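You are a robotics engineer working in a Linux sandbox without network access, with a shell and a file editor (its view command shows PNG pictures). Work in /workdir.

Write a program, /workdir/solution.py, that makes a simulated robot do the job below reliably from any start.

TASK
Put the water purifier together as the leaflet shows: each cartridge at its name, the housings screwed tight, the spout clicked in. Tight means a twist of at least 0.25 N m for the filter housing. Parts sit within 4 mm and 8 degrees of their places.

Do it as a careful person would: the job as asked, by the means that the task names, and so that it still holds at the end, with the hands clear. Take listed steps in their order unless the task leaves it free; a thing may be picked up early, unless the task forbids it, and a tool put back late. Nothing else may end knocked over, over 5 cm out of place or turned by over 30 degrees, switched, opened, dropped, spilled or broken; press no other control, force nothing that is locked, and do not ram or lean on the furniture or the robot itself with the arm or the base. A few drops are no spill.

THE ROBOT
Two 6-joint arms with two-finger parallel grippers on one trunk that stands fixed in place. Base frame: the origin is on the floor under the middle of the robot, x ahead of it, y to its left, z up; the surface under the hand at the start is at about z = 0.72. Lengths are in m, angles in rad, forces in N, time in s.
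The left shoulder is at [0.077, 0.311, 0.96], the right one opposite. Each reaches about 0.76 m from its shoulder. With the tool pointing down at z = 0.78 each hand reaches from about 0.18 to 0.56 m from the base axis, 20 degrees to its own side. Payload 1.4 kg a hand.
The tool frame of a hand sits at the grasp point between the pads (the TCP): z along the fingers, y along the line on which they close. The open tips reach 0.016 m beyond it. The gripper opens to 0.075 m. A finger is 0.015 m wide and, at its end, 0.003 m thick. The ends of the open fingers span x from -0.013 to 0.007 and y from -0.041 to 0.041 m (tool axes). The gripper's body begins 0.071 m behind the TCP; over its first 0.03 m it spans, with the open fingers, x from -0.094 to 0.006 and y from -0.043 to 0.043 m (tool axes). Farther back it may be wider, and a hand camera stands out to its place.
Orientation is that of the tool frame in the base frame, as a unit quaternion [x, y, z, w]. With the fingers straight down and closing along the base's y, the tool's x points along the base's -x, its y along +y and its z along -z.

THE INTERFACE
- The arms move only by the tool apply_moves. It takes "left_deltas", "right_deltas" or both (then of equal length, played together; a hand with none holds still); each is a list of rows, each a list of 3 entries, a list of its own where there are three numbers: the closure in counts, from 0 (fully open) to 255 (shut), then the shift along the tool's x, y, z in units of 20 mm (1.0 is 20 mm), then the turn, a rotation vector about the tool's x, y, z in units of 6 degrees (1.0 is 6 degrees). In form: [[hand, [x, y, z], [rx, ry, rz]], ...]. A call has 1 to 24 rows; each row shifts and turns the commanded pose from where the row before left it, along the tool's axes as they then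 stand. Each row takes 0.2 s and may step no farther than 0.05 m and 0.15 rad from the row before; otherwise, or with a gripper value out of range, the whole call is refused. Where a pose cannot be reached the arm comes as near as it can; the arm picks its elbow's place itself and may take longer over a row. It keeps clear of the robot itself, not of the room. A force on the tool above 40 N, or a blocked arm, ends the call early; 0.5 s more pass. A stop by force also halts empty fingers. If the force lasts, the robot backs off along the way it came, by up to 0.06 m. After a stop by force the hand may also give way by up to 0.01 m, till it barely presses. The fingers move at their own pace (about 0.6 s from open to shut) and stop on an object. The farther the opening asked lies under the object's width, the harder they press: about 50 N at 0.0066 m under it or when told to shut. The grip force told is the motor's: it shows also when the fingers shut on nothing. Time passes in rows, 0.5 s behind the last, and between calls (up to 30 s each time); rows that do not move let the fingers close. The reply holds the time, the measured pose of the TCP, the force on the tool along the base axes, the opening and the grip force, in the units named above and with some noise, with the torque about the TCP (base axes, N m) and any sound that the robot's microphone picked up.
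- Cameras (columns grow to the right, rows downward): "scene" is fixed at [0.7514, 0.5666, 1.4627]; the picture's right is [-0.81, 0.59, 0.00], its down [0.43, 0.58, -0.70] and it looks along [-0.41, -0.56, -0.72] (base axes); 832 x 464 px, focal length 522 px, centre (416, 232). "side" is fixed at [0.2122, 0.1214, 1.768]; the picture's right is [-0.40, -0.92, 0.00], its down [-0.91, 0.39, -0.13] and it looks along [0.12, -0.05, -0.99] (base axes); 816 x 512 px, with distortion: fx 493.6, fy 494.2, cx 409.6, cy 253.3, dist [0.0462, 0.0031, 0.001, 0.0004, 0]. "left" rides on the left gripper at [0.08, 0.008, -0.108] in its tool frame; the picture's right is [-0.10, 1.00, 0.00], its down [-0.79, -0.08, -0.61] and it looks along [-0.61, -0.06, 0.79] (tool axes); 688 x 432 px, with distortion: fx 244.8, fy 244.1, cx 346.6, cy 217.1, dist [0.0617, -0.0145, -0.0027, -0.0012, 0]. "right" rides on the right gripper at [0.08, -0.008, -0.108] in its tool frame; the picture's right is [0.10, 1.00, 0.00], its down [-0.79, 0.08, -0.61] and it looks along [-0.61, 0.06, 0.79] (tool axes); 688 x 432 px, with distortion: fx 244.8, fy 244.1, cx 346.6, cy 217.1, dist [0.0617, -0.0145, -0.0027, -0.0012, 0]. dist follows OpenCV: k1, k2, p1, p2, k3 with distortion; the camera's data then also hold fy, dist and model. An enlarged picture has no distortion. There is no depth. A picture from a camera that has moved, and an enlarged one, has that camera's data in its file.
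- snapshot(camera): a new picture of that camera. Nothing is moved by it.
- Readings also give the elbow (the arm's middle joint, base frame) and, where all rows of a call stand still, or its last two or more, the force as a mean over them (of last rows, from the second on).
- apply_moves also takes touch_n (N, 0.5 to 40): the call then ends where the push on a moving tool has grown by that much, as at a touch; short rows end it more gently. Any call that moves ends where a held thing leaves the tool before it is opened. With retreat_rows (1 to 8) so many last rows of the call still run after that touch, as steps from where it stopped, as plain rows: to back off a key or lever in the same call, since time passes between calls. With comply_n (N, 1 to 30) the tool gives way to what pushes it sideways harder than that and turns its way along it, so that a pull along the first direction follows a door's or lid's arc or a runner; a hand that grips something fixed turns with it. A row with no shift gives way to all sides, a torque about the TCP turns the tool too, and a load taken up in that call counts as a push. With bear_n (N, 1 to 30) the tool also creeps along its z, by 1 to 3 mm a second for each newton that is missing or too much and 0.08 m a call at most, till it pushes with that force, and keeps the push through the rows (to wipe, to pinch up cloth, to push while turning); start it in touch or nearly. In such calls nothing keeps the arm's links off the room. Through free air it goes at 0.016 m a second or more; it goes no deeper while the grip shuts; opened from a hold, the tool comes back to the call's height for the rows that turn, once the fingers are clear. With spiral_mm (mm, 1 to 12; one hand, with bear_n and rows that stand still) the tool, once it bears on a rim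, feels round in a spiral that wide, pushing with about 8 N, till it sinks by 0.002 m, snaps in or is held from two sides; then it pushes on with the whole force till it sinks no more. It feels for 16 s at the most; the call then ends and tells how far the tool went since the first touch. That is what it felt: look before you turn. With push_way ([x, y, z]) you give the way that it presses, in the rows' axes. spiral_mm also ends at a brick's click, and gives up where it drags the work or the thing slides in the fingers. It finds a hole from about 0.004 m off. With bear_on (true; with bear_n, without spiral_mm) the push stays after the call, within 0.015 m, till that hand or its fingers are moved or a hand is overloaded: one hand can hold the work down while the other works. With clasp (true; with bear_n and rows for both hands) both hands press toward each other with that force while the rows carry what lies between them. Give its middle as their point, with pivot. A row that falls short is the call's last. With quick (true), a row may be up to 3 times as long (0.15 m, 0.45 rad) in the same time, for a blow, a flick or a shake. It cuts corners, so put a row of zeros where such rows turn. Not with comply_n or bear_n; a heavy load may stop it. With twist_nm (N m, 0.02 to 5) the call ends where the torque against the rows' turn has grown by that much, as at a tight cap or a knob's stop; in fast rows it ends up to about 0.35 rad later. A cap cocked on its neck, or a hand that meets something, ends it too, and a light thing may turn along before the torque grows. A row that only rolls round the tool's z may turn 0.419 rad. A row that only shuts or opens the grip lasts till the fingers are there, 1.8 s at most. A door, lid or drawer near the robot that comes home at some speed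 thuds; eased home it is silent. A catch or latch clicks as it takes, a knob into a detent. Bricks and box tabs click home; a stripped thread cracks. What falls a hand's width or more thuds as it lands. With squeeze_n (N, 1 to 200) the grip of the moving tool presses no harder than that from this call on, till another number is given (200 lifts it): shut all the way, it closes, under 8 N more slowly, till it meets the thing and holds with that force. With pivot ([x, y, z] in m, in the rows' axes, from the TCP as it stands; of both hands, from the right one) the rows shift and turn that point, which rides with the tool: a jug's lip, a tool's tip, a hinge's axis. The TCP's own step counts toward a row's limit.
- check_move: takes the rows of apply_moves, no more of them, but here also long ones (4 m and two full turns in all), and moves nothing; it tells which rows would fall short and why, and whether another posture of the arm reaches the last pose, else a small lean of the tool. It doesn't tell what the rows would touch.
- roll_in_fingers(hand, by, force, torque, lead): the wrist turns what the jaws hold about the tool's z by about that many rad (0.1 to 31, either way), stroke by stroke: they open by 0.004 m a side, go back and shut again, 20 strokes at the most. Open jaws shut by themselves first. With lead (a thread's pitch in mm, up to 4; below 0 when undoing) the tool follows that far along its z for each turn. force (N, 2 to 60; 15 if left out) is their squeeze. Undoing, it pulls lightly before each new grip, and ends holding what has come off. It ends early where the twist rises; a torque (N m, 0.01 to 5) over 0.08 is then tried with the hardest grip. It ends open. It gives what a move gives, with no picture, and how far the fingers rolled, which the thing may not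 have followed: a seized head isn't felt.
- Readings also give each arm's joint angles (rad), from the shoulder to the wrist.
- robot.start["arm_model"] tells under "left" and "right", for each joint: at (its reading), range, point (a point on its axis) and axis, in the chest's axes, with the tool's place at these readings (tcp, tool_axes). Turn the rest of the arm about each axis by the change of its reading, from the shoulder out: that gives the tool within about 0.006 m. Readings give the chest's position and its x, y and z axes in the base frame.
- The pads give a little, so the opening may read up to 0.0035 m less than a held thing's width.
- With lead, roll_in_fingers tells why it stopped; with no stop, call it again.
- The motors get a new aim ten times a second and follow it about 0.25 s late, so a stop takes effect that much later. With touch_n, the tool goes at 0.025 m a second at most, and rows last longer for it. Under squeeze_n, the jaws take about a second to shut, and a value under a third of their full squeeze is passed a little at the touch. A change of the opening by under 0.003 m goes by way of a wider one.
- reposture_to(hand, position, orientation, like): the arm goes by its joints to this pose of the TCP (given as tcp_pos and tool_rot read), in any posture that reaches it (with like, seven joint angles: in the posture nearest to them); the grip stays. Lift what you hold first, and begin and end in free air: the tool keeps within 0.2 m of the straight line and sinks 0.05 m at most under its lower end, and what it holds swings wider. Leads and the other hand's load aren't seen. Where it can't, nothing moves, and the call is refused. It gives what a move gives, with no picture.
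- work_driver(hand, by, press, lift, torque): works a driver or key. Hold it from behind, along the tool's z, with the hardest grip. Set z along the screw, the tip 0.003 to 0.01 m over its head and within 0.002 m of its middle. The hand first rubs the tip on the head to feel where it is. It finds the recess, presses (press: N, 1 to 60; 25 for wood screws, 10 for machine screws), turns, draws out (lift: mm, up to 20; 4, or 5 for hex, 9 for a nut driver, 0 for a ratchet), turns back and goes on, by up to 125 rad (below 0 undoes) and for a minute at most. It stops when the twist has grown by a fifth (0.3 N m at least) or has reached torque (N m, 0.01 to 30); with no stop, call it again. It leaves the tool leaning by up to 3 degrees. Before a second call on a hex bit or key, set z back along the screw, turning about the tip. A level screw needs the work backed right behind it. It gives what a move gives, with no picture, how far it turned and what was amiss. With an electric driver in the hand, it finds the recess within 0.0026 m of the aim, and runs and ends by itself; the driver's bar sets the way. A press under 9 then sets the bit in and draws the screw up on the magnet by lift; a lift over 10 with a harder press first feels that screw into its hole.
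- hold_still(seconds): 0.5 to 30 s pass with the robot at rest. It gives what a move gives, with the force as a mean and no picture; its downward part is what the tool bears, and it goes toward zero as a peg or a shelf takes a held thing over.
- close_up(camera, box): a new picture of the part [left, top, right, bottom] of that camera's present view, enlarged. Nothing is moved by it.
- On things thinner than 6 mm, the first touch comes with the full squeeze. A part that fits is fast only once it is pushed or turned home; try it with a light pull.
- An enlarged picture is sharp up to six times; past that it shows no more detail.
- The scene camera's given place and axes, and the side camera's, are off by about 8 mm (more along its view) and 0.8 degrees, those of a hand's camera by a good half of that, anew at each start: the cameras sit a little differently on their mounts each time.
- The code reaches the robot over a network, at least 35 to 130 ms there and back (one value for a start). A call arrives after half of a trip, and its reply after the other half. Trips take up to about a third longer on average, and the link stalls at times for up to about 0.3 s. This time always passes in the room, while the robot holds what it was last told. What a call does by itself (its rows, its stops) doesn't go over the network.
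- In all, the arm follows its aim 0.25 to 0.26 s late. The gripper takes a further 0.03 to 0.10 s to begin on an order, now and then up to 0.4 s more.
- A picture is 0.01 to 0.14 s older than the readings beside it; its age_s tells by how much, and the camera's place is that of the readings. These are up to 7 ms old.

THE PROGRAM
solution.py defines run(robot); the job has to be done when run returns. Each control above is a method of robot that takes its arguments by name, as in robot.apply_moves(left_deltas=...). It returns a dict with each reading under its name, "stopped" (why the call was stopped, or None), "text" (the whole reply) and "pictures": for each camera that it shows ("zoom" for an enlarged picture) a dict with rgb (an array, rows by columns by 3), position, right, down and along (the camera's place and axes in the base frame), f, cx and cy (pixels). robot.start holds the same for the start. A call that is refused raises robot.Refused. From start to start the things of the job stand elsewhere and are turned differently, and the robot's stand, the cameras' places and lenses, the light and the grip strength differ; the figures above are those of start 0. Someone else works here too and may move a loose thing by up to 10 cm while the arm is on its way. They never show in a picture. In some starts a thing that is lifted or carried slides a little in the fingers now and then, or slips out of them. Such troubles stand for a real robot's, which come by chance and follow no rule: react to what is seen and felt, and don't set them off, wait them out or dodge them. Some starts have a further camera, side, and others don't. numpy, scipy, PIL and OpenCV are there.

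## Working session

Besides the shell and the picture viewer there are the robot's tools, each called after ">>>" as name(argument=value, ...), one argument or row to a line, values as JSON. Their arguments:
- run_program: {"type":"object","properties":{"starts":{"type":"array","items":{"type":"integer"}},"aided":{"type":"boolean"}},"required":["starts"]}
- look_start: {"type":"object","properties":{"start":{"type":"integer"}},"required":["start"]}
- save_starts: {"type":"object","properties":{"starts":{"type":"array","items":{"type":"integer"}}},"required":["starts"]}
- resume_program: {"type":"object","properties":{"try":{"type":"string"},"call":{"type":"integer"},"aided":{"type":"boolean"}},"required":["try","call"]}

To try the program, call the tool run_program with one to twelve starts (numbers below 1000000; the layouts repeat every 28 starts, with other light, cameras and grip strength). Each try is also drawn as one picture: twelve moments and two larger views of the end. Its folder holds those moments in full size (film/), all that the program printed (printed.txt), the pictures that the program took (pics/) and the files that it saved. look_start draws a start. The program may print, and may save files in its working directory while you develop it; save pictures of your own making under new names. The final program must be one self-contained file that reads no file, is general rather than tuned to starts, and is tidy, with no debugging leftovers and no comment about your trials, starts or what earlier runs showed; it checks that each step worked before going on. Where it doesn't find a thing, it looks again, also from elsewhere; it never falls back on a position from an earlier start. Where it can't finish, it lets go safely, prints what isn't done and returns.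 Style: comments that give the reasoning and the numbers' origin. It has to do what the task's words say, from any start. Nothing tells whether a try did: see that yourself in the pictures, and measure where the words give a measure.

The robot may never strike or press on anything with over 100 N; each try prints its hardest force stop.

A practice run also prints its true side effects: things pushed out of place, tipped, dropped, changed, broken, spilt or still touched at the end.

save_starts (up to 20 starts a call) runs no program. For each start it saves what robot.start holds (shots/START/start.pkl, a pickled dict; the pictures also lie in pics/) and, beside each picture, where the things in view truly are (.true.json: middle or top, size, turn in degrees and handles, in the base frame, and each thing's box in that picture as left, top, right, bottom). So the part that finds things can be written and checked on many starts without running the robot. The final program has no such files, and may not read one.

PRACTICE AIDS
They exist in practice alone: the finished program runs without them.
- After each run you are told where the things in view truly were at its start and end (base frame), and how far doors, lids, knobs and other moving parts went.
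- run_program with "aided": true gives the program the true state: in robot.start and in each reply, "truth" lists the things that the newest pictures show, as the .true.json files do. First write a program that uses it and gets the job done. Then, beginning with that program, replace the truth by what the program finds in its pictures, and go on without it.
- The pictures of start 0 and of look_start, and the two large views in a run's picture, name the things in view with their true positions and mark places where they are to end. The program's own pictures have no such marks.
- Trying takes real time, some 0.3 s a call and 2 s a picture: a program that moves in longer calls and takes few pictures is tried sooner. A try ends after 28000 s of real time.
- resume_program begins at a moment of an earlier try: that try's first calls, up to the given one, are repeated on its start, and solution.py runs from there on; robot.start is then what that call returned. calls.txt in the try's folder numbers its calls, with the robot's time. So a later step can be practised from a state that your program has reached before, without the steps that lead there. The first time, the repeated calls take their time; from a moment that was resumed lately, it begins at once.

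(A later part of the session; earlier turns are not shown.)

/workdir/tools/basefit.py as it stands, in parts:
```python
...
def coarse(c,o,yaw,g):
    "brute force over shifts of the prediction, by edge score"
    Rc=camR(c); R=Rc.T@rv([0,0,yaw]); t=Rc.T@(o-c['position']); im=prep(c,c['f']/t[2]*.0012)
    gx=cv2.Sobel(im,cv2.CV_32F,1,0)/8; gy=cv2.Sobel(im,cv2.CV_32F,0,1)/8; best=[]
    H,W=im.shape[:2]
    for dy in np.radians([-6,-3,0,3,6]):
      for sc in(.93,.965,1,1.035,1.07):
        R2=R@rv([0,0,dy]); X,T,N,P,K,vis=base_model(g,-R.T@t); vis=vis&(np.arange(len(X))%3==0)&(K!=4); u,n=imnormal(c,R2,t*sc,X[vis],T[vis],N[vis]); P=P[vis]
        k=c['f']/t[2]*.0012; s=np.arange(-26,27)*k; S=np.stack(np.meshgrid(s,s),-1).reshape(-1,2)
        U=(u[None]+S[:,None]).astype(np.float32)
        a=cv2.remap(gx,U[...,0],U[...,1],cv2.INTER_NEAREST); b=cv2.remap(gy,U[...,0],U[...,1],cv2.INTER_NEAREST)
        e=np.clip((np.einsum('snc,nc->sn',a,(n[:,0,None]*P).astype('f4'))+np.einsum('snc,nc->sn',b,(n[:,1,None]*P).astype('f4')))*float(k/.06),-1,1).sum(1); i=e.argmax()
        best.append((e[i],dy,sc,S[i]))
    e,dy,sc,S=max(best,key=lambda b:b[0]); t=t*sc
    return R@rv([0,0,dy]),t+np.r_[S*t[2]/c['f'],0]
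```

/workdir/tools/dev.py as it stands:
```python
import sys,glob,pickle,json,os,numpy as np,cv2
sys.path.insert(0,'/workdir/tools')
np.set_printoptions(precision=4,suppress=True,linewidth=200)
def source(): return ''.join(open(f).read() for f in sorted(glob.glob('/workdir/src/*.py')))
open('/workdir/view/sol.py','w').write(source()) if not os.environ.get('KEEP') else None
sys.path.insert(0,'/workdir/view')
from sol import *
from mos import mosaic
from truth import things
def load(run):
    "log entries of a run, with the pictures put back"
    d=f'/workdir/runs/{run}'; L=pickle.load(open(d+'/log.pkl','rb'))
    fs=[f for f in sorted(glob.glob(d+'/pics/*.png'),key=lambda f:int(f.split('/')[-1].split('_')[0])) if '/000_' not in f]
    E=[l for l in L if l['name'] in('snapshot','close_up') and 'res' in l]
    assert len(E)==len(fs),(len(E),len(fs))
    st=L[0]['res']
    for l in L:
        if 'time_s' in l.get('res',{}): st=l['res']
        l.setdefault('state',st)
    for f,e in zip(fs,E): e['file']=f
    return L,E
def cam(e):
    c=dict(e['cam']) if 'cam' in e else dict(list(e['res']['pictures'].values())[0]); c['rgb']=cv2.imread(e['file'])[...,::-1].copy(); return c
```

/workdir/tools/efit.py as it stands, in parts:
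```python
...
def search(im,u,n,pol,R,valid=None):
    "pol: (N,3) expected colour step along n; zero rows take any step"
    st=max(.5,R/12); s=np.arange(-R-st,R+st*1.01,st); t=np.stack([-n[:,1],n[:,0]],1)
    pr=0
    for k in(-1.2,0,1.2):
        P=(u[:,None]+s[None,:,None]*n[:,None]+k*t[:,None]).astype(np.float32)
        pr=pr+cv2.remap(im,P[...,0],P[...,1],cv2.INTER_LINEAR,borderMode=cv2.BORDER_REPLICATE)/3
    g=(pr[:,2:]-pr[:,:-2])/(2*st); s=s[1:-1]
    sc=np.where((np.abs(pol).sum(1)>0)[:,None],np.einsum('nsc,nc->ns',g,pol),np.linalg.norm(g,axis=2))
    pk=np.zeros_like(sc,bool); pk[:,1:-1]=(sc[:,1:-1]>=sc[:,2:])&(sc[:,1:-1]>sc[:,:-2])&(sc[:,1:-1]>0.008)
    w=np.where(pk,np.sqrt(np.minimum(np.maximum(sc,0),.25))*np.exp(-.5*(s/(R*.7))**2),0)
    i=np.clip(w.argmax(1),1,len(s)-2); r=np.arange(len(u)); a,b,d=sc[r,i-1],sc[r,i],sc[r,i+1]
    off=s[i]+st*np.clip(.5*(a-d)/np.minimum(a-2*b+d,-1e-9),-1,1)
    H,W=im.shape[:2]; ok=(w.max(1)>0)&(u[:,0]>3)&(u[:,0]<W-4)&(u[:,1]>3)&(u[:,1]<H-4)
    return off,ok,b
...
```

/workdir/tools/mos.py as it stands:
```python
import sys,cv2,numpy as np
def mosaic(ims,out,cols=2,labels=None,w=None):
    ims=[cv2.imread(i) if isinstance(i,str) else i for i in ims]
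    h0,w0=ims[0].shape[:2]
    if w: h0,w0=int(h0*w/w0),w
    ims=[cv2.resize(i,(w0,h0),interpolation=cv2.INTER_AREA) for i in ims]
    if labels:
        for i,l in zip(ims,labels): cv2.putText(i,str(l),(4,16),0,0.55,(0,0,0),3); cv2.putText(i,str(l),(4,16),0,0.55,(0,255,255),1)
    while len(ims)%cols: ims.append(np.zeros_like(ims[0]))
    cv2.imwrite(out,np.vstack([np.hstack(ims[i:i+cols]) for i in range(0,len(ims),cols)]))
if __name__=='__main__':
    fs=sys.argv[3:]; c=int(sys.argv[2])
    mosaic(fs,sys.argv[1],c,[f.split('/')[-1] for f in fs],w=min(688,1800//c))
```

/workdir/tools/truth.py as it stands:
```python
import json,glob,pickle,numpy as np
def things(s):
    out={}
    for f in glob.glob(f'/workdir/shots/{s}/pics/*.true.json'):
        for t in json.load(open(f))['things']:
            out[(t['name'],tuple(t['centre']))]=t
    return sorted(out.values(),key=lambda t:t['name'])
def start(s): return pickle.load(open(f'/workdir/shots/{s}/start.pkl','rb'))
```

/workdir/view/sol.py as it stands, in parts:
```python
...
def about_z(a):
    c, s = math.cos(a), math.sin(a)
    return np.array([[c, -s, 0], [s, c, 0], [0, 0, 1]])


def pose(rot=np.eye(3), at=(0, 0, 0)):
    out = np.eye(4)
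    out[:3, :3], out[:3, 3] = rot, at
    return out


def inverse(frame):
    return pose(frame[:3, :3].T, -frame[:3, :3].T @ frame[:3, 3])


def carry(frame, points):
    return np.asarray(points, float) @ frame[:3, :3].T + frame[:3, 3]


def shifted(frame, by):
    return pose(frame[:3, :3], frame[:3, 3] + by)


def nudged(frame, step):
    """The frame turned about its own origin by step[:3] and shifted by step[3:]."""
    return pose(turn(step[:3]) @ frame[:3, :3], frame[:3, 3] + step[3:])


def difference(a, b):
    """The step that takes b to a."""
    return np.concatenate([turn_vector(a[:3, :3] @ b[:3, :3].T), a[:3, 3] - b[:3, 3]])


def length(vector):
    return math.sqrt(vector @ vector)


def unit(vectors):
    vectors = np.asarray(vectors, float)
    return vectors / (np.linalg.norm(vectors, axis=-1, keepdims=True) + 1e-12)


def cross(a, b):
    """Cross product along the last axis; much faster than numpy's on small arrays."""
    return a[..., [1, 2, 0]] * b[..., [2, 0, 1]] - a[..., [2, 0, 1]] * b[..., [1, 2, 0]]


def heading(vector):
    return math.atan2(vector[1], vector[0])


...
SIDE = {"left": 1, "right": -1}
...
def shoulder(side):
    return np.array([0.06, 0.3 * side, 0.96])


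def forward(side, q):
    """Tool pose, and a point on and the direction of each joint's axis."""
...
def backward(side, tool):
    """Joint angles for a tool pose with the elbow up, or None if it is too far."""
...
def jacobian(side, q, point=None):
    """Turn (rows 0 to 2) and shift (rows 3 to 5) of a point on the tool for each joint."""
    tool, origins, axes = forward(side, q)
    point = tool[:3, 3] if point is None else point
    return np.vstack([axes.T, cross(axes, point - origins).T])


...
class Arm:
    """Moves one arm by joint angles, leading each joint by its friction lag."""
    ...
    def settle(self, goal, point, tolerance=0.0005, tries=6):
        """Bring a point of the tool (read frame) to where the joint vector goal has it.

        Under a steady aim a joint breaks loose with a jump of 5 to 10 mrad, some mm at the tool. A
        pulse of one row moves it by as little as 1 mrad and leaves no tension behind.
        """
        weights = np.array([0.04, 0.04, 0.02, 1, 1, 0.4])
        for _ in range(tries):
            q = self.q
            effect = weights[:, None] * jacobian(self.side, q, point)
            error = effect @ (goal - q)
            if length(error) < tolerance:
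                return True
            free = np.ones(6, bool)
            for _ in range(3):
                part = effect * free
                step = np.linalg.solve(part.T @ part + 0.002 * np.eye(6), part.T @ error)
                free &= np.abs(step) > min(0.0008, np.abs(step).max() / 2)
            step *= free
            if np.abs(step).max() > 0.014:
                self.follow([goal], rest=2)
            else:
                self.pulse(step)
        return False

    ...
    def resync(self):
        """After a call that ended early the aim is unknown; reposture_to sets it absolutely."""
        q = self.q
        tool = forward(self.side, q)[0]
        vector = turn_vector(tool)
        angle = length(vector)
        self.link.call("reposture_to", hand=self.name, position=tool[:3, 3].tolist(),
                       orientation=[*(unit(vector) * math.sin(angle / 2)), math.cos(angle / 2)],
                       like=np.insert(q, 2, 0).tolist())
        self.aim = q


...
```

```bash
cd /workdir; cat > src/20_shapes.py <<'E'
# ---------------------------------------------------------------- shapes
# A shape lists the edges that an eye sees of it: points, tangents, outward normals, and the step
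# in log RGB that is expected across the edge on the way out (zero: any step will do). Sizes were
# measured by fitting these models to enlarged pictures.

LIGHTER = unit([1, 1, 1])
ANY_STEP = np.zeros(3)


def circle(radius, height, spacing, centre=(0, 0)):
    count = int(np.clip(2 * math.pi * radius / spacing, 10, 72))
    angle = (np.arange(count) + 0.5) * 2 * math.pi / count
    out = np.stack([np.cos(angle), np.sin(angle), 0 * angle], 1)
    return np.array([*centre, height]) + radius * out, cross(Z, out), out


def line(start, end, normal, spacing):
    start, end = np.asarray(start, float), np.asarray(end, float)
    count = int(np.clip(length(end - start) / spacing, 1, 40))
    points = start + np.outer((np.arange(count) + 0.5) / count, end - start)
    return points, np.tile(unit(end - start), (count, 1)), np.tile(normal, (count, 1))


def joined(parts):
    """parts: (points, tangents, normals), colour step, and which of the points count."""
    rows = [np.hstack([*edge, np.tile(step, (len(edge[0]), 1))])[keep] for edge, step, keep in parts]
    return np.split(np.vstack(rows), 4, axis=1)


ALL = slice(None)


def pierces(eye, points, solids, near, far):
    """Whether the sight lines meet a cylinder (radius, bottom, top) on the z axis, between the
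    shares near and far of the way to the points."""
    ray = points - eye
    rise = np.where(np.abs(ray[:, 2]) < 1e-9, 1e-9, ray[:, 2])
    closest = -(ray[:, :2] @ eye[:2]) / ((ray[:, :2] ** 2).sum(1) + 1e-12)
    hit = np.zeros(len(points), bool)
    for radius, bottom, top in solids:
        a, b = (bottom - eye[2]) / rise, (top - eye[2]) / rise
        first, last = np.maximum(np.minimum(a, b), near), np.minimum(np.maximum(a, b), far)
        at = eye[:2] + np.clip(closest, first, last)[:, None] * ray[:, :2]
        hit |= (first < last) & ((at ** 2).sum(1) < radius ** 2)
    return hit


class Lathe:
    """A stack of cylinders (radius, bottom, top) with chamfered rims; z = 0 is its foot."""

    def __init__(self, solids, chamfer, outline, marks=()):
        self.solids, self.chamfer, self.outline, self.marks = solids, chamfer, outline, marks
        self.radius, self.height = max(solid[0] for solid in solids), solids[-1][2]
        self.middle = Z * self.height / 2

    def rim(self, eye, spacing, radius, height, up, outward=1):
        """The part of a rim over which the sight line grazes."""
        points, tangents, out = circle(radius, height, spacing)
        out = out * outward
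        sideways, endways = ((eye - points) * out).sum(1), (eye[2] - height) * up
        normals = unit(out * abs(endways) + Z * up * np.abs(sideways)[:, None])
        steep = (np.abs(sideways) < abs(endways))[:, None]
        points = points - self.chamfer * np.where(steep, Z * up, out)
        return (points, tangents, normals), sideways * endways < 0

    def edges(self, eye, spacing):
        parts, away = [], math.hypot(eye[0], eye[1])
        for radius, bottom, top in self.solids:
            found = [self.rim(eye, spacing, radius, bottom, -1), self.rim(eye, spacing, radius, top, 1)]
            if away > radius and top - bottom > 0.006:
                for way in (-1, 1):
                    out = about_z(heading(eye) + way * math.acos(radius / away))[:, 0]
                    found.append((line(out * radius + Z * (bottom + 0.001), out * radius + Z * (top - 0.001),
                                       out, spacing), True))
            for edge, grazed in found:
                clear = ~pierces(eye, edge[0] + 0.0012 * edge[2], self.solids, 0, 9)
                parts.append((edge, self.outline, grazed & clear))
        for radius, height, step in self.marks:
            edge = circle(radius, height, spacing)
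            seen = ~pierces(eye, edge[0] + 0.0012 * unit(edge[0] - self.middle), self.solids, 0, 1)
            parts.append((edge, step, seen))
        return joined(parts)


class Hoop(Lathe):
    """A seal ring: its bore is part of its outline."""

    def __init__(self, bore, *arguments):
        super().__init__(*arguments)
        self.bore = bore

    def edges(self, eye, spacing):
        rims = [self.rim(eye, spacing, radius, height, up, outward)
                for radius, outward in ((self.radius, 1), (self.bore, -1))
                for height, up in ((0, -1), (self.height, 1))]
        return joined([(edge, self.outline, grazed) for edge, grazed in rims])


class Base:
    """Origin in the middle of the footprint, x towards the spout's socket, the labels at -y."""

    half_length, half_width, corner, bevel, top = 0.14, 0.055, 0.0188, 0.0035, 0.03
    necks = [(-0.098, 0.008), (-0.014, 0.008), (0.07, 0.008)]
    neck_radius, neck_bore, neck_top = 0.02355, 0.0193, 0.0431
    socket, socket_radius, socket_top = (0.121, 0.032), 0.0095, 0.05
    squares, square_half = [(-0.04515, -0.04), (0.03885, -0.04)], (0.0051, 0.00685)
    middle, radius, solids = Z * top, 0.15, []
    to_wood = unit([0.5, -0.1, -0.85])

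    def edges(self, eye, spacing):
        parts = []
        for centre in self.necks:
            parts.append((circle(self.neck_radius, self.neck_top, spacing, centre), -LIGHTER, ALL))
            parts.append((circle(self.neck_bore, self.neck_top, spacing, centre), LIGHTER, ALL))
        for (x, y), way in itertools.product(self.squares, (-1, 1)):
            middle, wide, deep = np.array([x, y, self.top]), X * self.square_half[0], Y * self.square_half[1]
            for out, along in ((wide * way, deep * 0.8), (deep * way, wide * 0.8)):
                parts.append((line(middle + out - along, middle + out + along, unit(out), spacing / 2), LIGHTER, ALL))
        # The far sides of the top show against the table; the near ones fade into the wall.
        long, wide = self.half_length - self.corner, self.half_width - self.corner
        points, tangents, out = circle(self.corner, 0, spacing)
        border = [(points + np.sign(out) * [long, wide, 0], tangents, out)]
        for way in (-1, 1):
            border.append(line([-long, way * self.half_width, 0], [long, way * self.half_width, 0], way * Y, spacing))
            border.append(line([way * self.half_length, -wide, 0], [way * self.half_length, wide, 0], way * X, spacing))
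        for points, tangents, out in border:
            core = points - out * self.bevel + Z * (self.top - self.bevel)
            sideways, above = ((eye - core) * out).sum(1), eye[2] - self.top
            normals = unit(out * above - Z * sideways[:, None])
            parts.append(((core + self.bevel * normals, tangents, normals), self.to_wood, sideways < 0))
        return joined(parts)


class Fingers:
    """Both fingers in the tool frame; y counts outwards from a finger's pad."""

    outer = np.array([[0.005, 0.0018, 0.0145], [0.0068, 0.0064, -0.0145], [0.0072, 0.0215, -0.053]])
    inner = np.array([[-0.002, 0, 0.0145], [-0.008, 0, 0.008], [-0.04, 0.0015, -0.034]])
    end = np.array([[0.005, 0.0002, 0.016], [0.005, 0.0016, 0.016]])
    root = np.array([[0.007, 0.024, -0.066], [0.007, 0.024, -0.075], [-0.03, 0.024, -0.085], [-0.08, 0.002, -0.066]])
    middle, radius = np.zeros(3), 0.05

    def __init__(self, opening):
        self.opening = opening

    def placed(self, points, way):
        return (points + Y * self.opening / 2) * [1, way, 1]

    def edges(self, eye, spacing):
        parts = []
        for way in (-1, 1):
            for points, normal in ((self.outer, Y * way), (self.inner, -X - Y * way), (self.end, Z)):
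                points = self.placed(points, way)
                for start, end in zip(points, points[1:]):
                    dense = spacing if normal is not Z else 0.0003
                    parts.append((line(start, end, unit(normal), dense), LIGHTER, ALL))
        return joined(parts)

    def outlines(self):
        """Polygons that cover the hand as its camera sees it."""
        polygon = np.vstack([self.end, self.outer, self.root, self.inner[::-1]])
        body = np.array([[0.007, -0.05, -0.062], [0.007, 0.05, -0.062], [0.007, 0.05, -0.13], [0.007, -0.05, -0.13]])
        return [self.placed(polygon, -1), self.placed(polygon, 1), body]


BASE = Base()
RING = Hoop(0.024, [(0.0275, 0, 0.005)], 0.0007, unit([-1, 1, 0]))
PLUG = Lathe([(0.005, 0, 0.011), (0.014, 0.011, 0.014), (0.007, 0.014, 0.0265)], 0.0006, unit([-1, -1, 2]))
HOUSING = Lathe([(0.027, 0, 0.016), (0.026, 0.016, 0.12), (0.0265, 0.12, 0.132)], 0.001, unit([1, 0, -1]))


def cartridge(outline):
    bore = [(0.0057, 0, LIGHTER), (0.0057, 0.1, LIGHTER)]
    return Lathe([(0.0175, 0, 0.007), (0.017, 0.007, 0.093), (0.0175, 0.093, 0.1)], 0.0005, outline, bore)


CARTRIDGES = {"sediment": cartridge(unit([1, 0, -1])), "carbon": cartridge(LIGHTER),
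              "mineral": cartridge(unit([1, -1, 0]))}


E
cat > src/30_view.py <<'E'
# ---------------------------------------------------------------- fitting shapes to pictures

def sample(image, pixels):
    """Bilinear samples at an (n, m, 2) array of pixels."""
    pixels = np.asarray(pixels, np.float32)
    return cv2.remap(image, pixels[..., 0], pixels[..., 1], cv2.INTER_LINEAR, borderMode=cv2.BORDER_REPLICATE)


class Sighting:
    """A shape's pose in a camera frame, and how firmly the edges hold it there.

    For another pose, root @ difference(other, pose) + offset is the misfit in standard deviations.
    support is the share of the shape's visible edge points that found an edge; count their number.
    """

    def __init__(self, found, root, offset, support, count):
        self.pose, self.root, self.offset, self.support, self.count = found, root, offset, support, count

    def misfit(self, other):
        return self.root @ difference(other, self.pose) + self.offset


class View:
    """One picture of a hand camera."""

    def __init__(self, arm, picture):
        self.arm, self.q, self.opening = arm, arm.q, arm.opening
        rough = np.array([picture["right"], picture["down"], picture["along"]]).T
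        left, _, right = np.linalg.svd(rough)
        self.mount = inverse(forward(arm.side, self.q)[0]) @ pose(left @ right, picture["position"])
        self.f, self.centre = picture["f"], np.array([picture["cx"], picture["cy"]]) - 0.5
        # In log RGB an edge's step does not depend on the brightness or the colour of the light.
        self.image = np.log(np.asarray(picture["rgb"], np.float32) + 12)
        self.size = np.array(self.image.shape[1::-1])
        self.blurs, self.hidden, self.sightings, self.play = {}, None, [], np.zeros(6)

    def pixels(self, points):
        return self.centre + self.f * points[..., :2] / np.maximum(points[..., 2:], 1e-3)

    def blurred(self, width):
        width = max(0.7, round(2 * width) / 2)
        if width not in self.blurs:
            self.blurs[width] = cv2.GaussianBlur(self.image, (0, 0), width)
        return self.blurs[width]

    def hide_hand(self, tool, margin):
        """Mask the gripper, given the tool's pose in the camera frame and a margin in m."""
        mask = np.zeros(self.image.shape[:2], np.uint8)
        for polygon in Fingers(self.opening).outlines():
            corners = np.clip(self.pixels(carry(tool, polygon)), -9000, 9000).round().astype(np.int32)
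            cv2.fillPoly(mask, [corners], 1)
            cv2.polylines(mask, [corners], True, 1, int(2 * margin * self.f / length(tool[:3, 3])) + 3)
        self.hidden = mask > 0

    def shows(self, pixels, masked=True):
        inside = ((pixels > 3) & (pixels < self.size - 4)).all(-1)
        if not masked:
            return inside
        at = np.clip(pixels.round(), 0, self.size - 1).astype(int)
        return inside & ~self.hidden[at[..., 1], at[..., 0]]

    def outline(self, shape, at, blockers, apart=4.0):
        """The shape's visible edge points: own coordinates, pixels, picture normals, colour steps."""
        eye = inverse(at)[:3, 3]
        own, tangents, normals, steps = shape.edges(eye, apart * length(eye - shape.middle) / self.f)
        points = carry(at, own)
        pixels = self.pixels(points)
        along = unit(self.pixels(points + 1e-4 * tangents @ at[:3, :3].T) - pixels)
        out = self.pixels(points + 1e-4 * normals @ at[:3, :3].T) - pixels
        across = np.stack([along[:, 1], -along[:, 0]], 1)
        across *= np.where((across * out).sum(1) < 0, -1, 1)[:, None]
        keep = self.shows(pixels, not isinstance(shape, Fingers)) & (points[:, 2] > 0.02)
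        for where, solids in blockers:
            back = inverse(where)
            keep &= ~pierces(back[:3, 3], carry(back, points), [(r + 0.0015, a, b) for r, a, b in solids], 0, 0.99)
        return own[keep], pixels[keep], across[keep], steps[keep]

    def find_edges(self, pixels, across, steps, reach):
        """Offset along each normal to the best edge of the expected kind, and whether there is one."""
        pitch = max(0.5, reach / 10)
        offsets = np.arange(-reach - pitch, reach + 1.01 * pitch, pitch)
        along = np.stack([-across[:, 1], across[:, 0]], 1)[:, None]
        spots = pixels[:, None] + offsets[:, None] * across[:, None]
        image = self.blurred(reach / 7)
        profile = sum(sample(image, spots + k * along) for k in (-1.2, 0, 1.2)) / 3
        slope, offsets = (profile[:, 2:] - profile[:, :-2]) / (2 * pitch), offsets[1:-1]
        score = np.where(steps.any(1)[:, None], np.einsum("nsc,nc->ns", slope, steps), np.linalg.norm(slope, axis=2))
        peak = np.zeros(score.shape, bool)
        # Grain alone gives slopes of up to about 0.01 a pixel.
        peak[:, 1:-1] = (score[:, 1:-1] >= score[:, 2:]) & (score[:, 1:-1] > np.maximum(score[:, :-2], 0.012))
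        merit = peak * np.sqrt(np.clip(score, 0, 0.25)) * np.exp(-(offsets / reach) ** 2)
        best, row = np.clip(merit.argmax(1), 1, len(offsets) - 2), np.arange(len(pixels))
        before, top, after = score[row, best - 1], score[row, best], score[row, best + 1]
        vertex = np.clip(0.5 * (before - after) / np.minimum(before - 2 * top + after, -1e-9), -1, 1)
        return offsets[best] + pitch * vertex, merit.max(1) > 0

    def slide(self, shape, at, reach, blockers=()):
        """Shift the shape across the picture, by up to reach (m), to where its edges fit best.

        Returns the pose and a score between -1 and 1.
        """
        _, pixels, across, steps = self.outline(shape, at, blockers, 7.0)
        if len(pixels) < 8:
            return at, 0.0
        depth = carry(at, shape.middle)[2]
        pitch = max(1.0, reach * self.f / depth / 14)
        ticks = np.arange(-14, 15) * pitch
        shifts = np.stack(np.meshgrid(ticks, ticks), -1).reshape(-1, 2)
        shifts = shifts[np.hypot(*shifts.T) <= reach * self.f / depth + 1]
        spots, image, gap = pixels + shifts[:, None], self.blurred(0.7 * pitch), across * max(1.2, pitch)
        rise = sample(image, spots + gap) - sample(image, spots - gap)
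        fit = np.where(steps.any(1), np.einsum("snc,nc->sn", rise, steps), np.linalg.norm(rise, axis=2))
        scores = (np.clip(fit / 0.15, -1, 1) * self.shows(spots, not isinstance(shape, Fingers))).mean(1)
        best = scores.argmax()
        return shifted(at, np.append(shifts[best] * depth / self.f, 0)), float(scores[best])

    def fit(self, shape, guess, spread, blockers=(), reaches=(7, 4, 2.5, 2)):
        """Fit the shape's pose in the camera frame. spread: 6 x 6 covariance of the guess."""
        at, prior = guess, np.zeros((7, 7))
        # A seventh unknown is how far blur and sharpening push all edges outwards (pixels).
        prior[:6, :6], prior[6, 6], swell = np.linalg.inv(spread), 1 / 0.3 ** 2, 0.0
        for reach in reaches:
            own, pixels, across, steps = self.outline(shape, at, blockers)
            if len(own) < 8:
                return None
            offsets, found = self.find_edges(pixels, across, steps, reach)
            targets = pixels + offsets[:, None] * across
            # Neighbouring edge points err alike, so many of them tell little more than 25 do.
            noise = 0.35 * math.sqrt(max(1.0, found.sum() / 25))
            for width in (reach / 2, reach / 4, reach / 4):
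                points = carry(at, own)
                errors = ((self.pixels(points) - targets) * across).sum(1) + swell
                pull = np.column_stack([across, -(across * points[:, :2]).sum(1) / points[:, 2]]) * self.f / points[:, 2:]
                effect = np.column_stack([cross(points - at[:3, 3], pull), pull, np.ones(len(own))])
                weighted = effect * (found / (1 + (errors / width) ** 2) / noise ** 2)[:, None]
                information, slope = weighted.T @ effect, weighted.T @ errors
                step = -np.linalg.solve(information + prior, slope + prior @ np.append(difference(at, guess), swell))
                at, swell, slope = nudged(at, step[:6]), swell + step[6], slope + information @ step
        link = information[:6, 6] / (information[6, 6] + prior[6, 6])
        slope = slope[:6] - link * (slope[6] + prior[6, 6] * swell)
        values, vectors = np.linalg.eigh(information[:6, :6] - np.outer(link, information[6, :6]))
        roots = np.sqrt(np.maximum(values, 1e-3))
        good = found & (np.abs(errors) < 1.0)
        return Sighting(at, roots[:, None] * vectors.T, vectors.T @ slope / roots, good.mean(), int(good.sum()))


E
cat > tools/fing.py <<'E'
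from dev import *
from scipy.optimize import least_squares
class A:
    def __init__(s,e,h):
        s.side=SIDE[h]; s.name=h; s.link=s; s.readings=e['state']
    reading=Arm.reading; q=Arm.q; opening=Arm.opening
def view(e):
    v=View(A(e,e['args']['camera']),cam(e)); v.file=e['file']; v.hide_hand(inverse(v.mount),.007); return v
def draw(v,items,sc=1,box=None):
    im=cv2.resize(np.clip(np.exp(v.image[...,::-1])-12,0,255).astype(np.uint8),None,fx=sc,fy=sc,interpolation=cv2.INTER_CUBIC).copy()
    for shape,at,*bl in items:
        own,px,ac,st=v.outline(shape,at,bl[0] if bl else ())
        if len(px)==0: continue
        off,ok=v.find_edges(px,ac,st,2); ok&=abs(off)<1.2
        for p,k in zip((px+.5)*sc-.5,ok): cv2.circle(im,tuple((p*8).round().astype(int)),8,(0,255,0) if k else (255,0,255),-1,cv2.LINE_AA,3)
    return im if box is None else im[box[1]*sc:box[3]*sc,box[0]*sc:box[2]*sc]
def crop(v,items,at,r,size=400):
    u=v.pixels(at); k=r*v.f/at[2]; sc=int(np.clip(round(size/2/k),1,6)); im=draw(v,items,sc)
    return cv2.resize(cv2.getRectSubPix(im,(int(2*k*sc),)*2,tuple(map(float,(u+.5)*sc))),(size,size),interpolation=cv2.INTER_AREA)
if __name__=='__main__':
    S=[]
    for s in range(12):
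        L,E=load(f'011_start{s}')
        for h in SIDE:
            vs=[view(e) for e in E if e['args']['camera']==h]; v=vs[0]
            v.image=np.mean([u.image for u in vs],0); S.append(v)
            v.at=v.slide(Fingers(v.opening),inverse(v.mount),.012)[0]
    sp=np.diag([.004]*3+[.006]*3)**2
    for it in range(5):
        D=[]
        for v in S:
            g=inverse(v.mount); g[:3,3]=v.at[:3,3]; r=v.fit(Fingers(v.opening),g,sp); v.at=r.pose; v.sup=r.support
            D.append(difference(inverse(v.at),v.mount))
        D=np.array(D); print(it,'mean',D.mean(0)*1e3,'sd',D.std(0)*1e3,'sup',np.mean([v.sup for v in S]))
        x0=np.vstack([Fingers.outer,Fingers.inner,Fingers.end]); M=[]
        def segs(x): return [(x[a],x[a+1]) for a in(0,1,3,4,6)]
        for v in S:
            F=Fingers(v.opening)
            for way in(-1,1):
                for k,(a,b) in enumerate(segs(x0)):
                    t=np.linspace(.12,.88,8)[:,None]; P=v.pixels(carry(v.at,F.placed(a+t*(b-a),way))); d=unit(P[-1]-P[0]); n=np.array([d[1],-d[0]])
                    o=v.pixels(carry(v.at,F.placed(a,way)+1e-4*[Y*way,Y*way,-X-Y*way,-X-Y*way,Z][k]))-v.pixels(carry(v.at,F.placed(a,way))); n*=np.sign(n@o)
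                    off,ok=v.find_edges(P,np.tile(n,(8,1)),np.tile(LIGHTER,(8,1)),4); M.append((v,way,k,t[ok],(P+off[:,None]*n)[ok],n))
        def res(x):
            x=x.reshape(-1,3); sg=segs(x)
            return np.concatenate([(v.pixels(carry(v.at,Fingers(v.opening).placed(sg[k][0]+t*(sg[k][1]-sg[k][0]),way)))-P)@n for v,way,k,t,P,n in M]+[((x-x0)*[[500,100,500]]).ravel()])
        x=least_squares(res,x0.ravel(),loss='soft_l1',f_scale=.4,max_nfev=6).x.reshape(-1,3)
        Fingers.outer,Fingers.inner,Fingers.end=x[:3],x[3:6],x[6:]
    print(x*1e3); print(D*1e3)
    mosaic([draw(v,[(Fingers(v.opening),v.at)],2,(130,170,560,390)) for v in S[:4]],'/workdir/view/a.png',2)
E
export OMP_NUM_THREADS=1; time python3 tools/fing.py
```

```text
0 mean [-0.1591 -2.0405  0.2736  0.8312  0.6456 -3.9674] sd [3.217  3.6753 1.7095 3.1133 2.767  2.7503] sup 0.8156552926811566
1 mean [-0.2396 -1.7928  0.3057  1.1499  0.6706 -4.5219] sd [3.8271 2.5245 2.4528 3.4607 2.73   3.6181] sup 0.944228047013907
2 mean [-0.2455 -0.8326  0.2093  1.0319  0.6556 -4.4075] sd [3.832  2.4086 2.2417 3.4729 2.7078 3.6199] sup 0.9268651124705647
3 mean [-0.3529 -0.2877 -0.2942  0.9472  0.5953 -4.2519] sd [3.724  3.6844 2.4359 3.4911 2.7206 3.6334] sup 0.8064490007408788
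4 mean [-0.3349  0.2403 -0.2185  0.8613  0.6028 -4.0991] sd [3.7723 3.6108 2.2722 3.4928 2.6921 3.6014] sup 0.8148128744372279
[[  6.8935   1.1926  14.5693]
 [  6.8637   7.1622 -16.9186]
 [  7.0153  22.3084 -52.9206]
 [  0.8669  -0.1921  11.4932]
 [ -8.9499  -0.4415   5.0608]
 [-41.5887   1.2912 -32.7604]
 [  5.4634  -8.5737  13.7248]
 [  4.856   -2.0559  12.6248]]
[[ -6.8483   1.86     1.8801   1.3854  -0.5513  -8.4646]
 [  0.304    2.9775   0.2805  -1.3449  -0.3475  -0.4095]
 [  1.6715   1.3034  -3.1975   1.1085   2.8318  -4.856 ]
 [  2.9209   2.3743  -1.138    3.7602   2.2837  -9.9296]
 [ -4.2497  -4.7336   1.7423  -3.1511   2.3838  -3.6941]
 [ -4.4208   2.1224   2.9785  -3.5935   3.7036   0.9325]
 [  4.8632   8.6984  -5.1441   2.9991  -0.4175 -11.7233]
 [ -1.6827   2.1888   2.4622  -0.8823   1.1026  -3.1977]
 [ -4.7725  -2.2776   1.7834   6.9901   2.4584  -1.333 ]
 [  2.4156   1.8328  -1.4391  -4.1011   3.495   -1.26  ]
 [ -4.2866  -2.5186   2.9436   4.6689  -6.1555  -6.8452]
 [ -2.2597   4.5472   2.3588   3.3902   1.498   -2.4857]
 [ -2.0883  -2.5936  -0.5145  -3.1428  -0.53     1.948 ]
 [  6.837    5.1989  -4.0465  -1.8317   0.6479   1.4787]
 [  5.1592  -5.3656  -0.9887   3.8032   2.2089  -3.0113]
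 [ -1.2151   3.847   -1.4992   0.8123   4.7236  -2.1117]
 [  6.9803  -2.1149  -3.6744   7.9908   2.5366  -6.6407]
 [ -0.4049   2.5103   0.7319   1.5481  -1.8718  -3.0079]
 [  2.0829  -3.3733  -2.1922   0.9474  -3.0951  -9.413 ]
 [ -0.7451   2.1724   0.569   -5.623   -3.9219  -5.3403]
 [ -4.6063  -4.0497   1.0429   5.5217   3.2028  -6.8653]
 [ -3.9227  -3.1097   1.5613  -0.1401  -2.3247  -1.8789]
 [ -0.1172  -1.2827   0.1104  -1.2659  -2.0624  -3.0371]
 [  0.3481  -4.4466  -1.855    0.821    2.667   -7.2323]]
real	0m16.763s
user	0m14.917s
sys	0m1.012s
```

View /workdir/view/a.png

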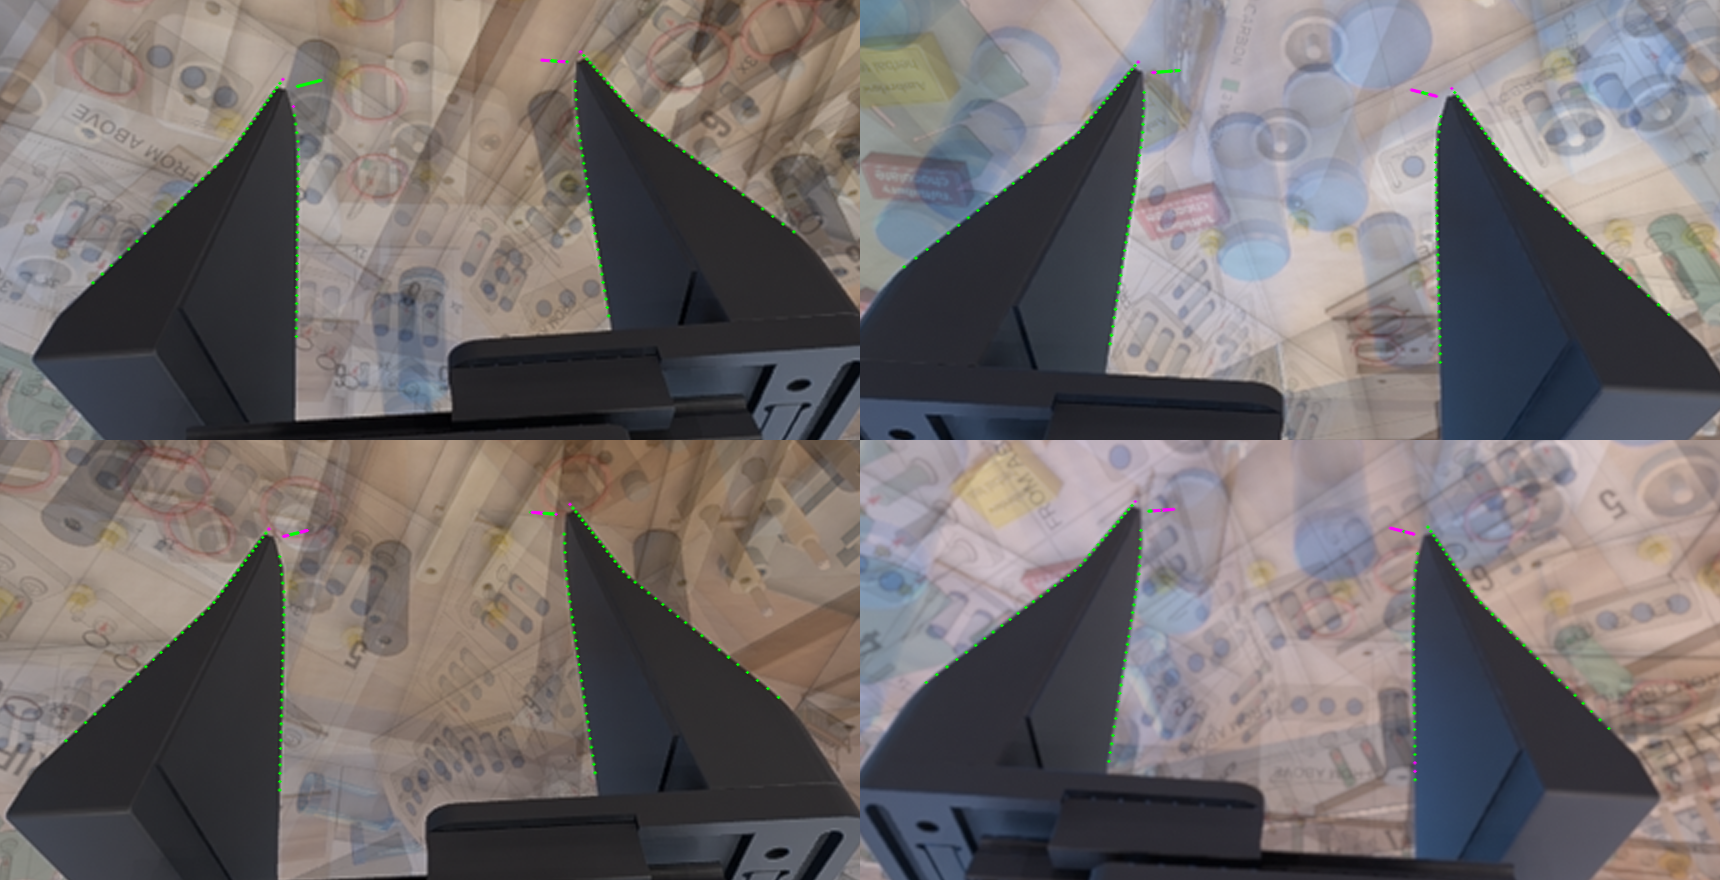

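```bash
cd /workdir; python3 - <<'E'
import re
s=open('src/20_shapes.py').read()
s=re.sub(r"    outer = np.array.*\n    inner = .*\n    end = .*\n    root = .*\n","""    outer = np.array([[0.006, 0.0019, 0.015], [0.006, 0.0072, -0.0128], [0.0061, 0.0223, -0.0488]])
    inner = np.array([[0, -0.0002, 0.0156], [-0.0098, -0.0004, 0.0092], [-0.0425, 0.0013, -0.0287]])
    end = np.array([[0.005, 0.0003, 0.0165], [0.005, 0.0013, 0.0165]])
    root = np.array([[0.006, 0.0245, -0.062], [0.006, 0.0245, -0.072], [-0.03, 0.024, -0.08], [-0.08, 0.002, -0.062]])
""",s)
s=s.replace("[[0.007, -0.05, -0.062], [0.007, 0.05, -0.062], [0.007, 0.05, -0.13], [0.007, -0.05, -0.13]]","[[0.006, -0.05, -0.058], [0.006, 0.05, -0.058], [0.006, 0.05, -0.13], [0.006, -0.05, -0.13]]")
open('src/20_shapes.py','w').write(s)
s=open('tools/fing.py').read()
s=s.replace("((x-x0)*[[500,100,500]]).ravel()","((x-x0)*np.array([[2e4,100,2e4],[2e4,100,500],[2e4,100,2e4],[500,100,2e4],[500,100,500],[500,100,2e4],[2e5,2e5,500],[2e5,2e5,500]])).ravel(),[1e5*(x[6,2]-x[7,2])]").replace("range(5):","range(3):").replace("; print(D*1e3)","")
open('tools/fing.py','w').write(s)
E
export OMP_NUM_THREADS=1; time python3 tools/fing.py
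cat > src/40_map.py <<'E'
# ---------------------------------------------------------------- self-calibration
# The hands truly lie some degrees from where the motors say. That is explained to about 0.7 mm by
# these unknowns of each arm, which are fitted together with the poses of all that is seen.

OFFSETS, SAG, MOUNT, CAMERA = slice(0, 6), slice(6, 12), slice(12, 18), slice(18, 24)
ERROR_SPREAD = np.array([0.04] * 6                              # zero points of the joints
                        + [1e-6, 0.003, 0.003, 0.01, 0.01, 1e-6]  # sag of the gears, rad per N m
                        + [0.01] * 3 + [0.007] * 3               # pose of the shoulder
                        + [0.006] * 3 + [0.005] * 3)             # pose of the camera on the hand
# What is left differs from picture to picture: play in the joints (rad).
PLAY = np.array([0.0015, 0.0015, 0.0015, 0.002, 0.002, 0.002])


def gravity_torque(side, q):
    """From rough link masses (kg); the fitted sag makes up for their error."""
    tool, origins, axes = forward(side, q)
    centres = np.vstack([(origins[1:4] + origins[2:5]) / 2, origins[4], carry(tool, [-0.04, 0, -0.11])])
    masses = np.array([1.2, 1.0, 0.45, 0.4, 0.6]) * (np.arange(1, 6) >= np.arange(6)[:, None])
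    levers = masses @ centres - masses.sum(1)[:, None] * origins
    return (cross(levers, -9.81 * Z) * axes).sum(1)


def lever_effect(lever):
    """How a step about one point (turn, shift) shows as a step about a point that far from it."""
    effect = np.eye(6)
    effect[3:, :3] = cross(lever, np.eye(3))
    return effect


def both(rot):
    return np.kron(np.eye(2), rot)


class Landmark:
    """A thing for as long as it stays put. spread: of its first guess, turn and shift in the room."""

    def __init__(self, guess, spread):
        self.pose, self.guess, self.root = guess, guess, np.linalg.cholesky(np.linalg.inv(spread)).T
        self.spread = spread


class Map:
    """Errors of the arms and poses of the things, by least squares over all sightings."""

    def __init__(self):
        self.errors = {side: np.zeros(24) for side in SIDE.values()}
        self.spread = {side: np.diag(ERROR_SPREAD ** 2) for side in SIDE.values()}
        self.play = {side: np.zeros(6) for side in SIDE.values()}
        self.views, self.fingers = [], {}

    def mount(self, side):
        step = self.errors[side][MOUNT]
        return nudged(pose(at=shoulder(side)), step) @ pose(at=-shoulder(side))

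    def true_joints(self, side, q, play):
        errors = self.errors[side]
        return q + errors[OFFSETS] + errors[SAG] * gravity_torque(side, q) + play

    def tool(self, side, q, play=None):
        """True pose of the tool at these readings; the newest picture tells the joints' play."""
        play = self.play[side] if play is None else play
        return self.mount(side) @ forward(side, self.true_joints(side, q, play))[0]

    def joints(self, side, tool):
        """The readings at which the tool truly has this pose, or None."""
        true = backward(side, inverse(self.mount(side)) @ tool)
        if true is None:
            return None
        return 2 * true - self.true_joints(side, true - self.errors[side][OFFSETS], self.play[side]) \
            - self.errors[side][OFFSETS]

    def on_hand(self, view):
        """Pose of the view's camera in the tool frame."""
        return nudged(view.mount, self.errors[view.arm.side][CAMERA])

    def camera(self, view):
        return self.tool(view.arm.side, view.q, view.play) @ self.on_hand(view)

    def camera_effect(self, view, play):
        """The camera's pose, and its step (about its own place) for each error and for play."""
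        side = view.arm.side
        mount, on_hand = self.mount(side), self.on_hand(view)
        true = self.true_joints(side, view.q, play)
        tool = forward(side, true)[0]
        camera = mount @ tool @ on_hand
        joints = both(mount[:3, :3]) @ jacobian(side, true, (tool @ on_hand)[:3, 3])
        effect = np.hstack([joints, joints * gravity_torque(side, view.q),
                            lever_effect(camera[:3, 3] - carry(mount, shoulder(side))), both((mount @ tool)[:3, :3])])
        return camera, effect, joints * PLAY

    def expect(self, view, at, spread):
        """Pose and covariance in the view's camera frame of what has this pose in the room."""
        camera, effect, play = self.camera_effect(view, view.play)
        own = play @ play.T
        if not view.sightings:
            own = own + effect @ self.spread[view.arm.side] @ effect.T
        lever, into = lever_effect(at[:3, 3] - camera[:3, 3]), both(camera[:3, :3].T)
        return inverse(camera) @ at, into @ (lever @ own @ lever.T + spread) @ into.T

    def add(self, view, landmark, sighting):
        if view not in self.views:
            self.views.append(view)
        view.sightings.append((landmark, sighting))

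    def equations(self, view, columns, width):
        """Misfits of a view's sightings, their slopes, and the slopes for the view's own play."""
        camera, effect, play = self.camera_effect(view, view.play)
        back, into, first = inverse(camera), both(camera[:3, :3].T), columns[view.arm.side]
        blocks = []
        for landmark, sighting in view.sightings:
            misfit = sighting.misfit(back @ landmark.pose)
            direct = sighting.root @ into
            moved = -direct @ lever_effect(landmark.pose[:3, 3] - camera[:3, 3])
            slopes = np.zeros((6, width))
            slopes[:, first:first + 24] = moved @ effect
            slopes[:, columns[landmark]:columns[landmark] + 6] = direct
            blocks.append(np.column_stack([misfit - moved @ play @ (view.play / PLAY), moved @ play, slopes]))
        block = np.vstack(blocks)
        return block[:, 0], block[:, 1:7], block[:, 7:]

    def solve(self, rounds=1):
        landmarks = list(dict.fromkeys(mark for view in self.views for mark, _ in view.sightings))
        columns = {1: 0, -1: 24, **{mark: 48 + 6 * k for k, mark in enumerate(landmarks)}}
        width = 48 + 6 * len(landmarks)
        for _ in range(rounds):
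            known, pull = np.zeros((width, width)), np.zeros(width)
            priors = [(columns[side], np.diag(1 / ERROR_SPREAD), errors / ERROR_SPREAD)
                      for side, errors in self.errors.items()]
            priors += [(columns[mark], mark.root, mark.root @ difference(mark.pose, mark.guess)) for mark in landmarks]
            for side, (view, sighting) in self.fingers.items():
                on_hand = self.on_hand(view)
                slopes = -sighting.root @ both(on_hand[:3, :3].T) @ lever_effect(-on_hand[:3, 3])
                priors.append((columns[side] + CAMERA.start, slopes, sighting.misfit(inverse(on_hand))))
            for first, slopes, misfit in priors:
                span = slice(first, first + slopes.shape[1])
                known[span, span] += slopes.T @ slopes
                pull[span] += slopes.T @ misfit
            blocks = []
            for view in self.views:
                misfit, play, slopes = self.equations(view, columns, width)
                used = np.flatnonzero(slopes.any(0))
                blocks.append((misfit, play, slopes[:, used], used, np.ones(len(misfit))))
            # Reweighting keeps a false fit, or a thing that was moved meanwhile, from bending the rest.
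            for _ in range(3):
                total, push, gains = known.copy(), pull.copy(), []
                for misfit, play, slopes, used, weights in blocks:
                    gain = np.linalg.solve(play.T * weights @ play + np.eye(6), play.T * weights)
                    firm = np.diag(weights) - (weights[:, None] * play) @ gain
                    total[np.ix_(used, used)] += slopes.T @ firm @ slopes
                    push[used] += slopes.T @ firm @ misfit
                    gains.append(gain)
                step = -np.linalg.solve(total, push)
                for view, gain, (misfit, play, slopes, used, weights) in zip(self.views, gains, blocks):
                    left = misfit + slopes @ step[used]
                    slack = -gain @ left
                    view.play = slack * PLAY
                    view.misfits = np.linalg.norm((left + play @ slack).reshape(-1, 6), axis=1)
                    weights[:] = np.repeat(1 / (1 + (view.misfits / 5) ** 2), 6)
            for side in self.errors:
                self.errors[side] += step[columns[side]:columns[side] + 24]
            for mark in landmarks:
                mark.pose = nudged(mark.pose, step[columns[mark]:columns[mark] + 6])
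        # Only errors relative to what was seen matter, so hold the best known landmark fixed.
        most = max(landmarks, key=lambda mark: total[columns[mark] + 3, columns[mark] + 3])
        total[np.arange(6) + columns[most], np.arange(6) + columns[most]] *= 100
        spread = np.linalg.inv(total)
        for side in self.errors:
            self.spread[side] = spread[columns[side]:columns[side] + 24, columns[side]:columns[side] + 24]
        for mark in landmarks:
            mark.spread = spread[columns[mark]:columns[mark] + 6, columns[mark]:columns[mark] + 6]
        for view in self.views:
            self.play[view.arm.side] = view.play


E
```

```text
0 mean [-0.3142  2.0544 -0.0092 -0.2098  0.6218  0.2142] sd [3.8599 2.0712 2.0043 3.4415 2.6902 3.5695] sup 0.9763321263653548
1 mean [-0.2921  1.1446  0.1269 -0.1433  0.6435  0.2701] sd [3.8228 3.5284 2.4264 3.5093 2.667  3.6604] sup 0.9987951022772634
2 mean [-0.2821  0.6488  0.1506 -0.1177  0.6467  0.312 ] sd [3.8181 3.5195 2.4457 3.5083 2.6665 3.6597] sup 0.9990761770855866
[[  5.9988   2.0417  15.    ]
 [  5.9938   7.003  -12.2607]
 [  6.0974  22.4056 -48.8   ]
 [ -2.2772  -0.2385  15.6014]
 [-12.2005  -0.3673   6.8543]
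 [-42.7836   1.3198 -28.6999]
 [  4.9992   0.3     15.4053]
 [  5.0007   1.3     15.4059]]
real	0m8.052s
user	0m7.410s
sys	0m0.528s
```

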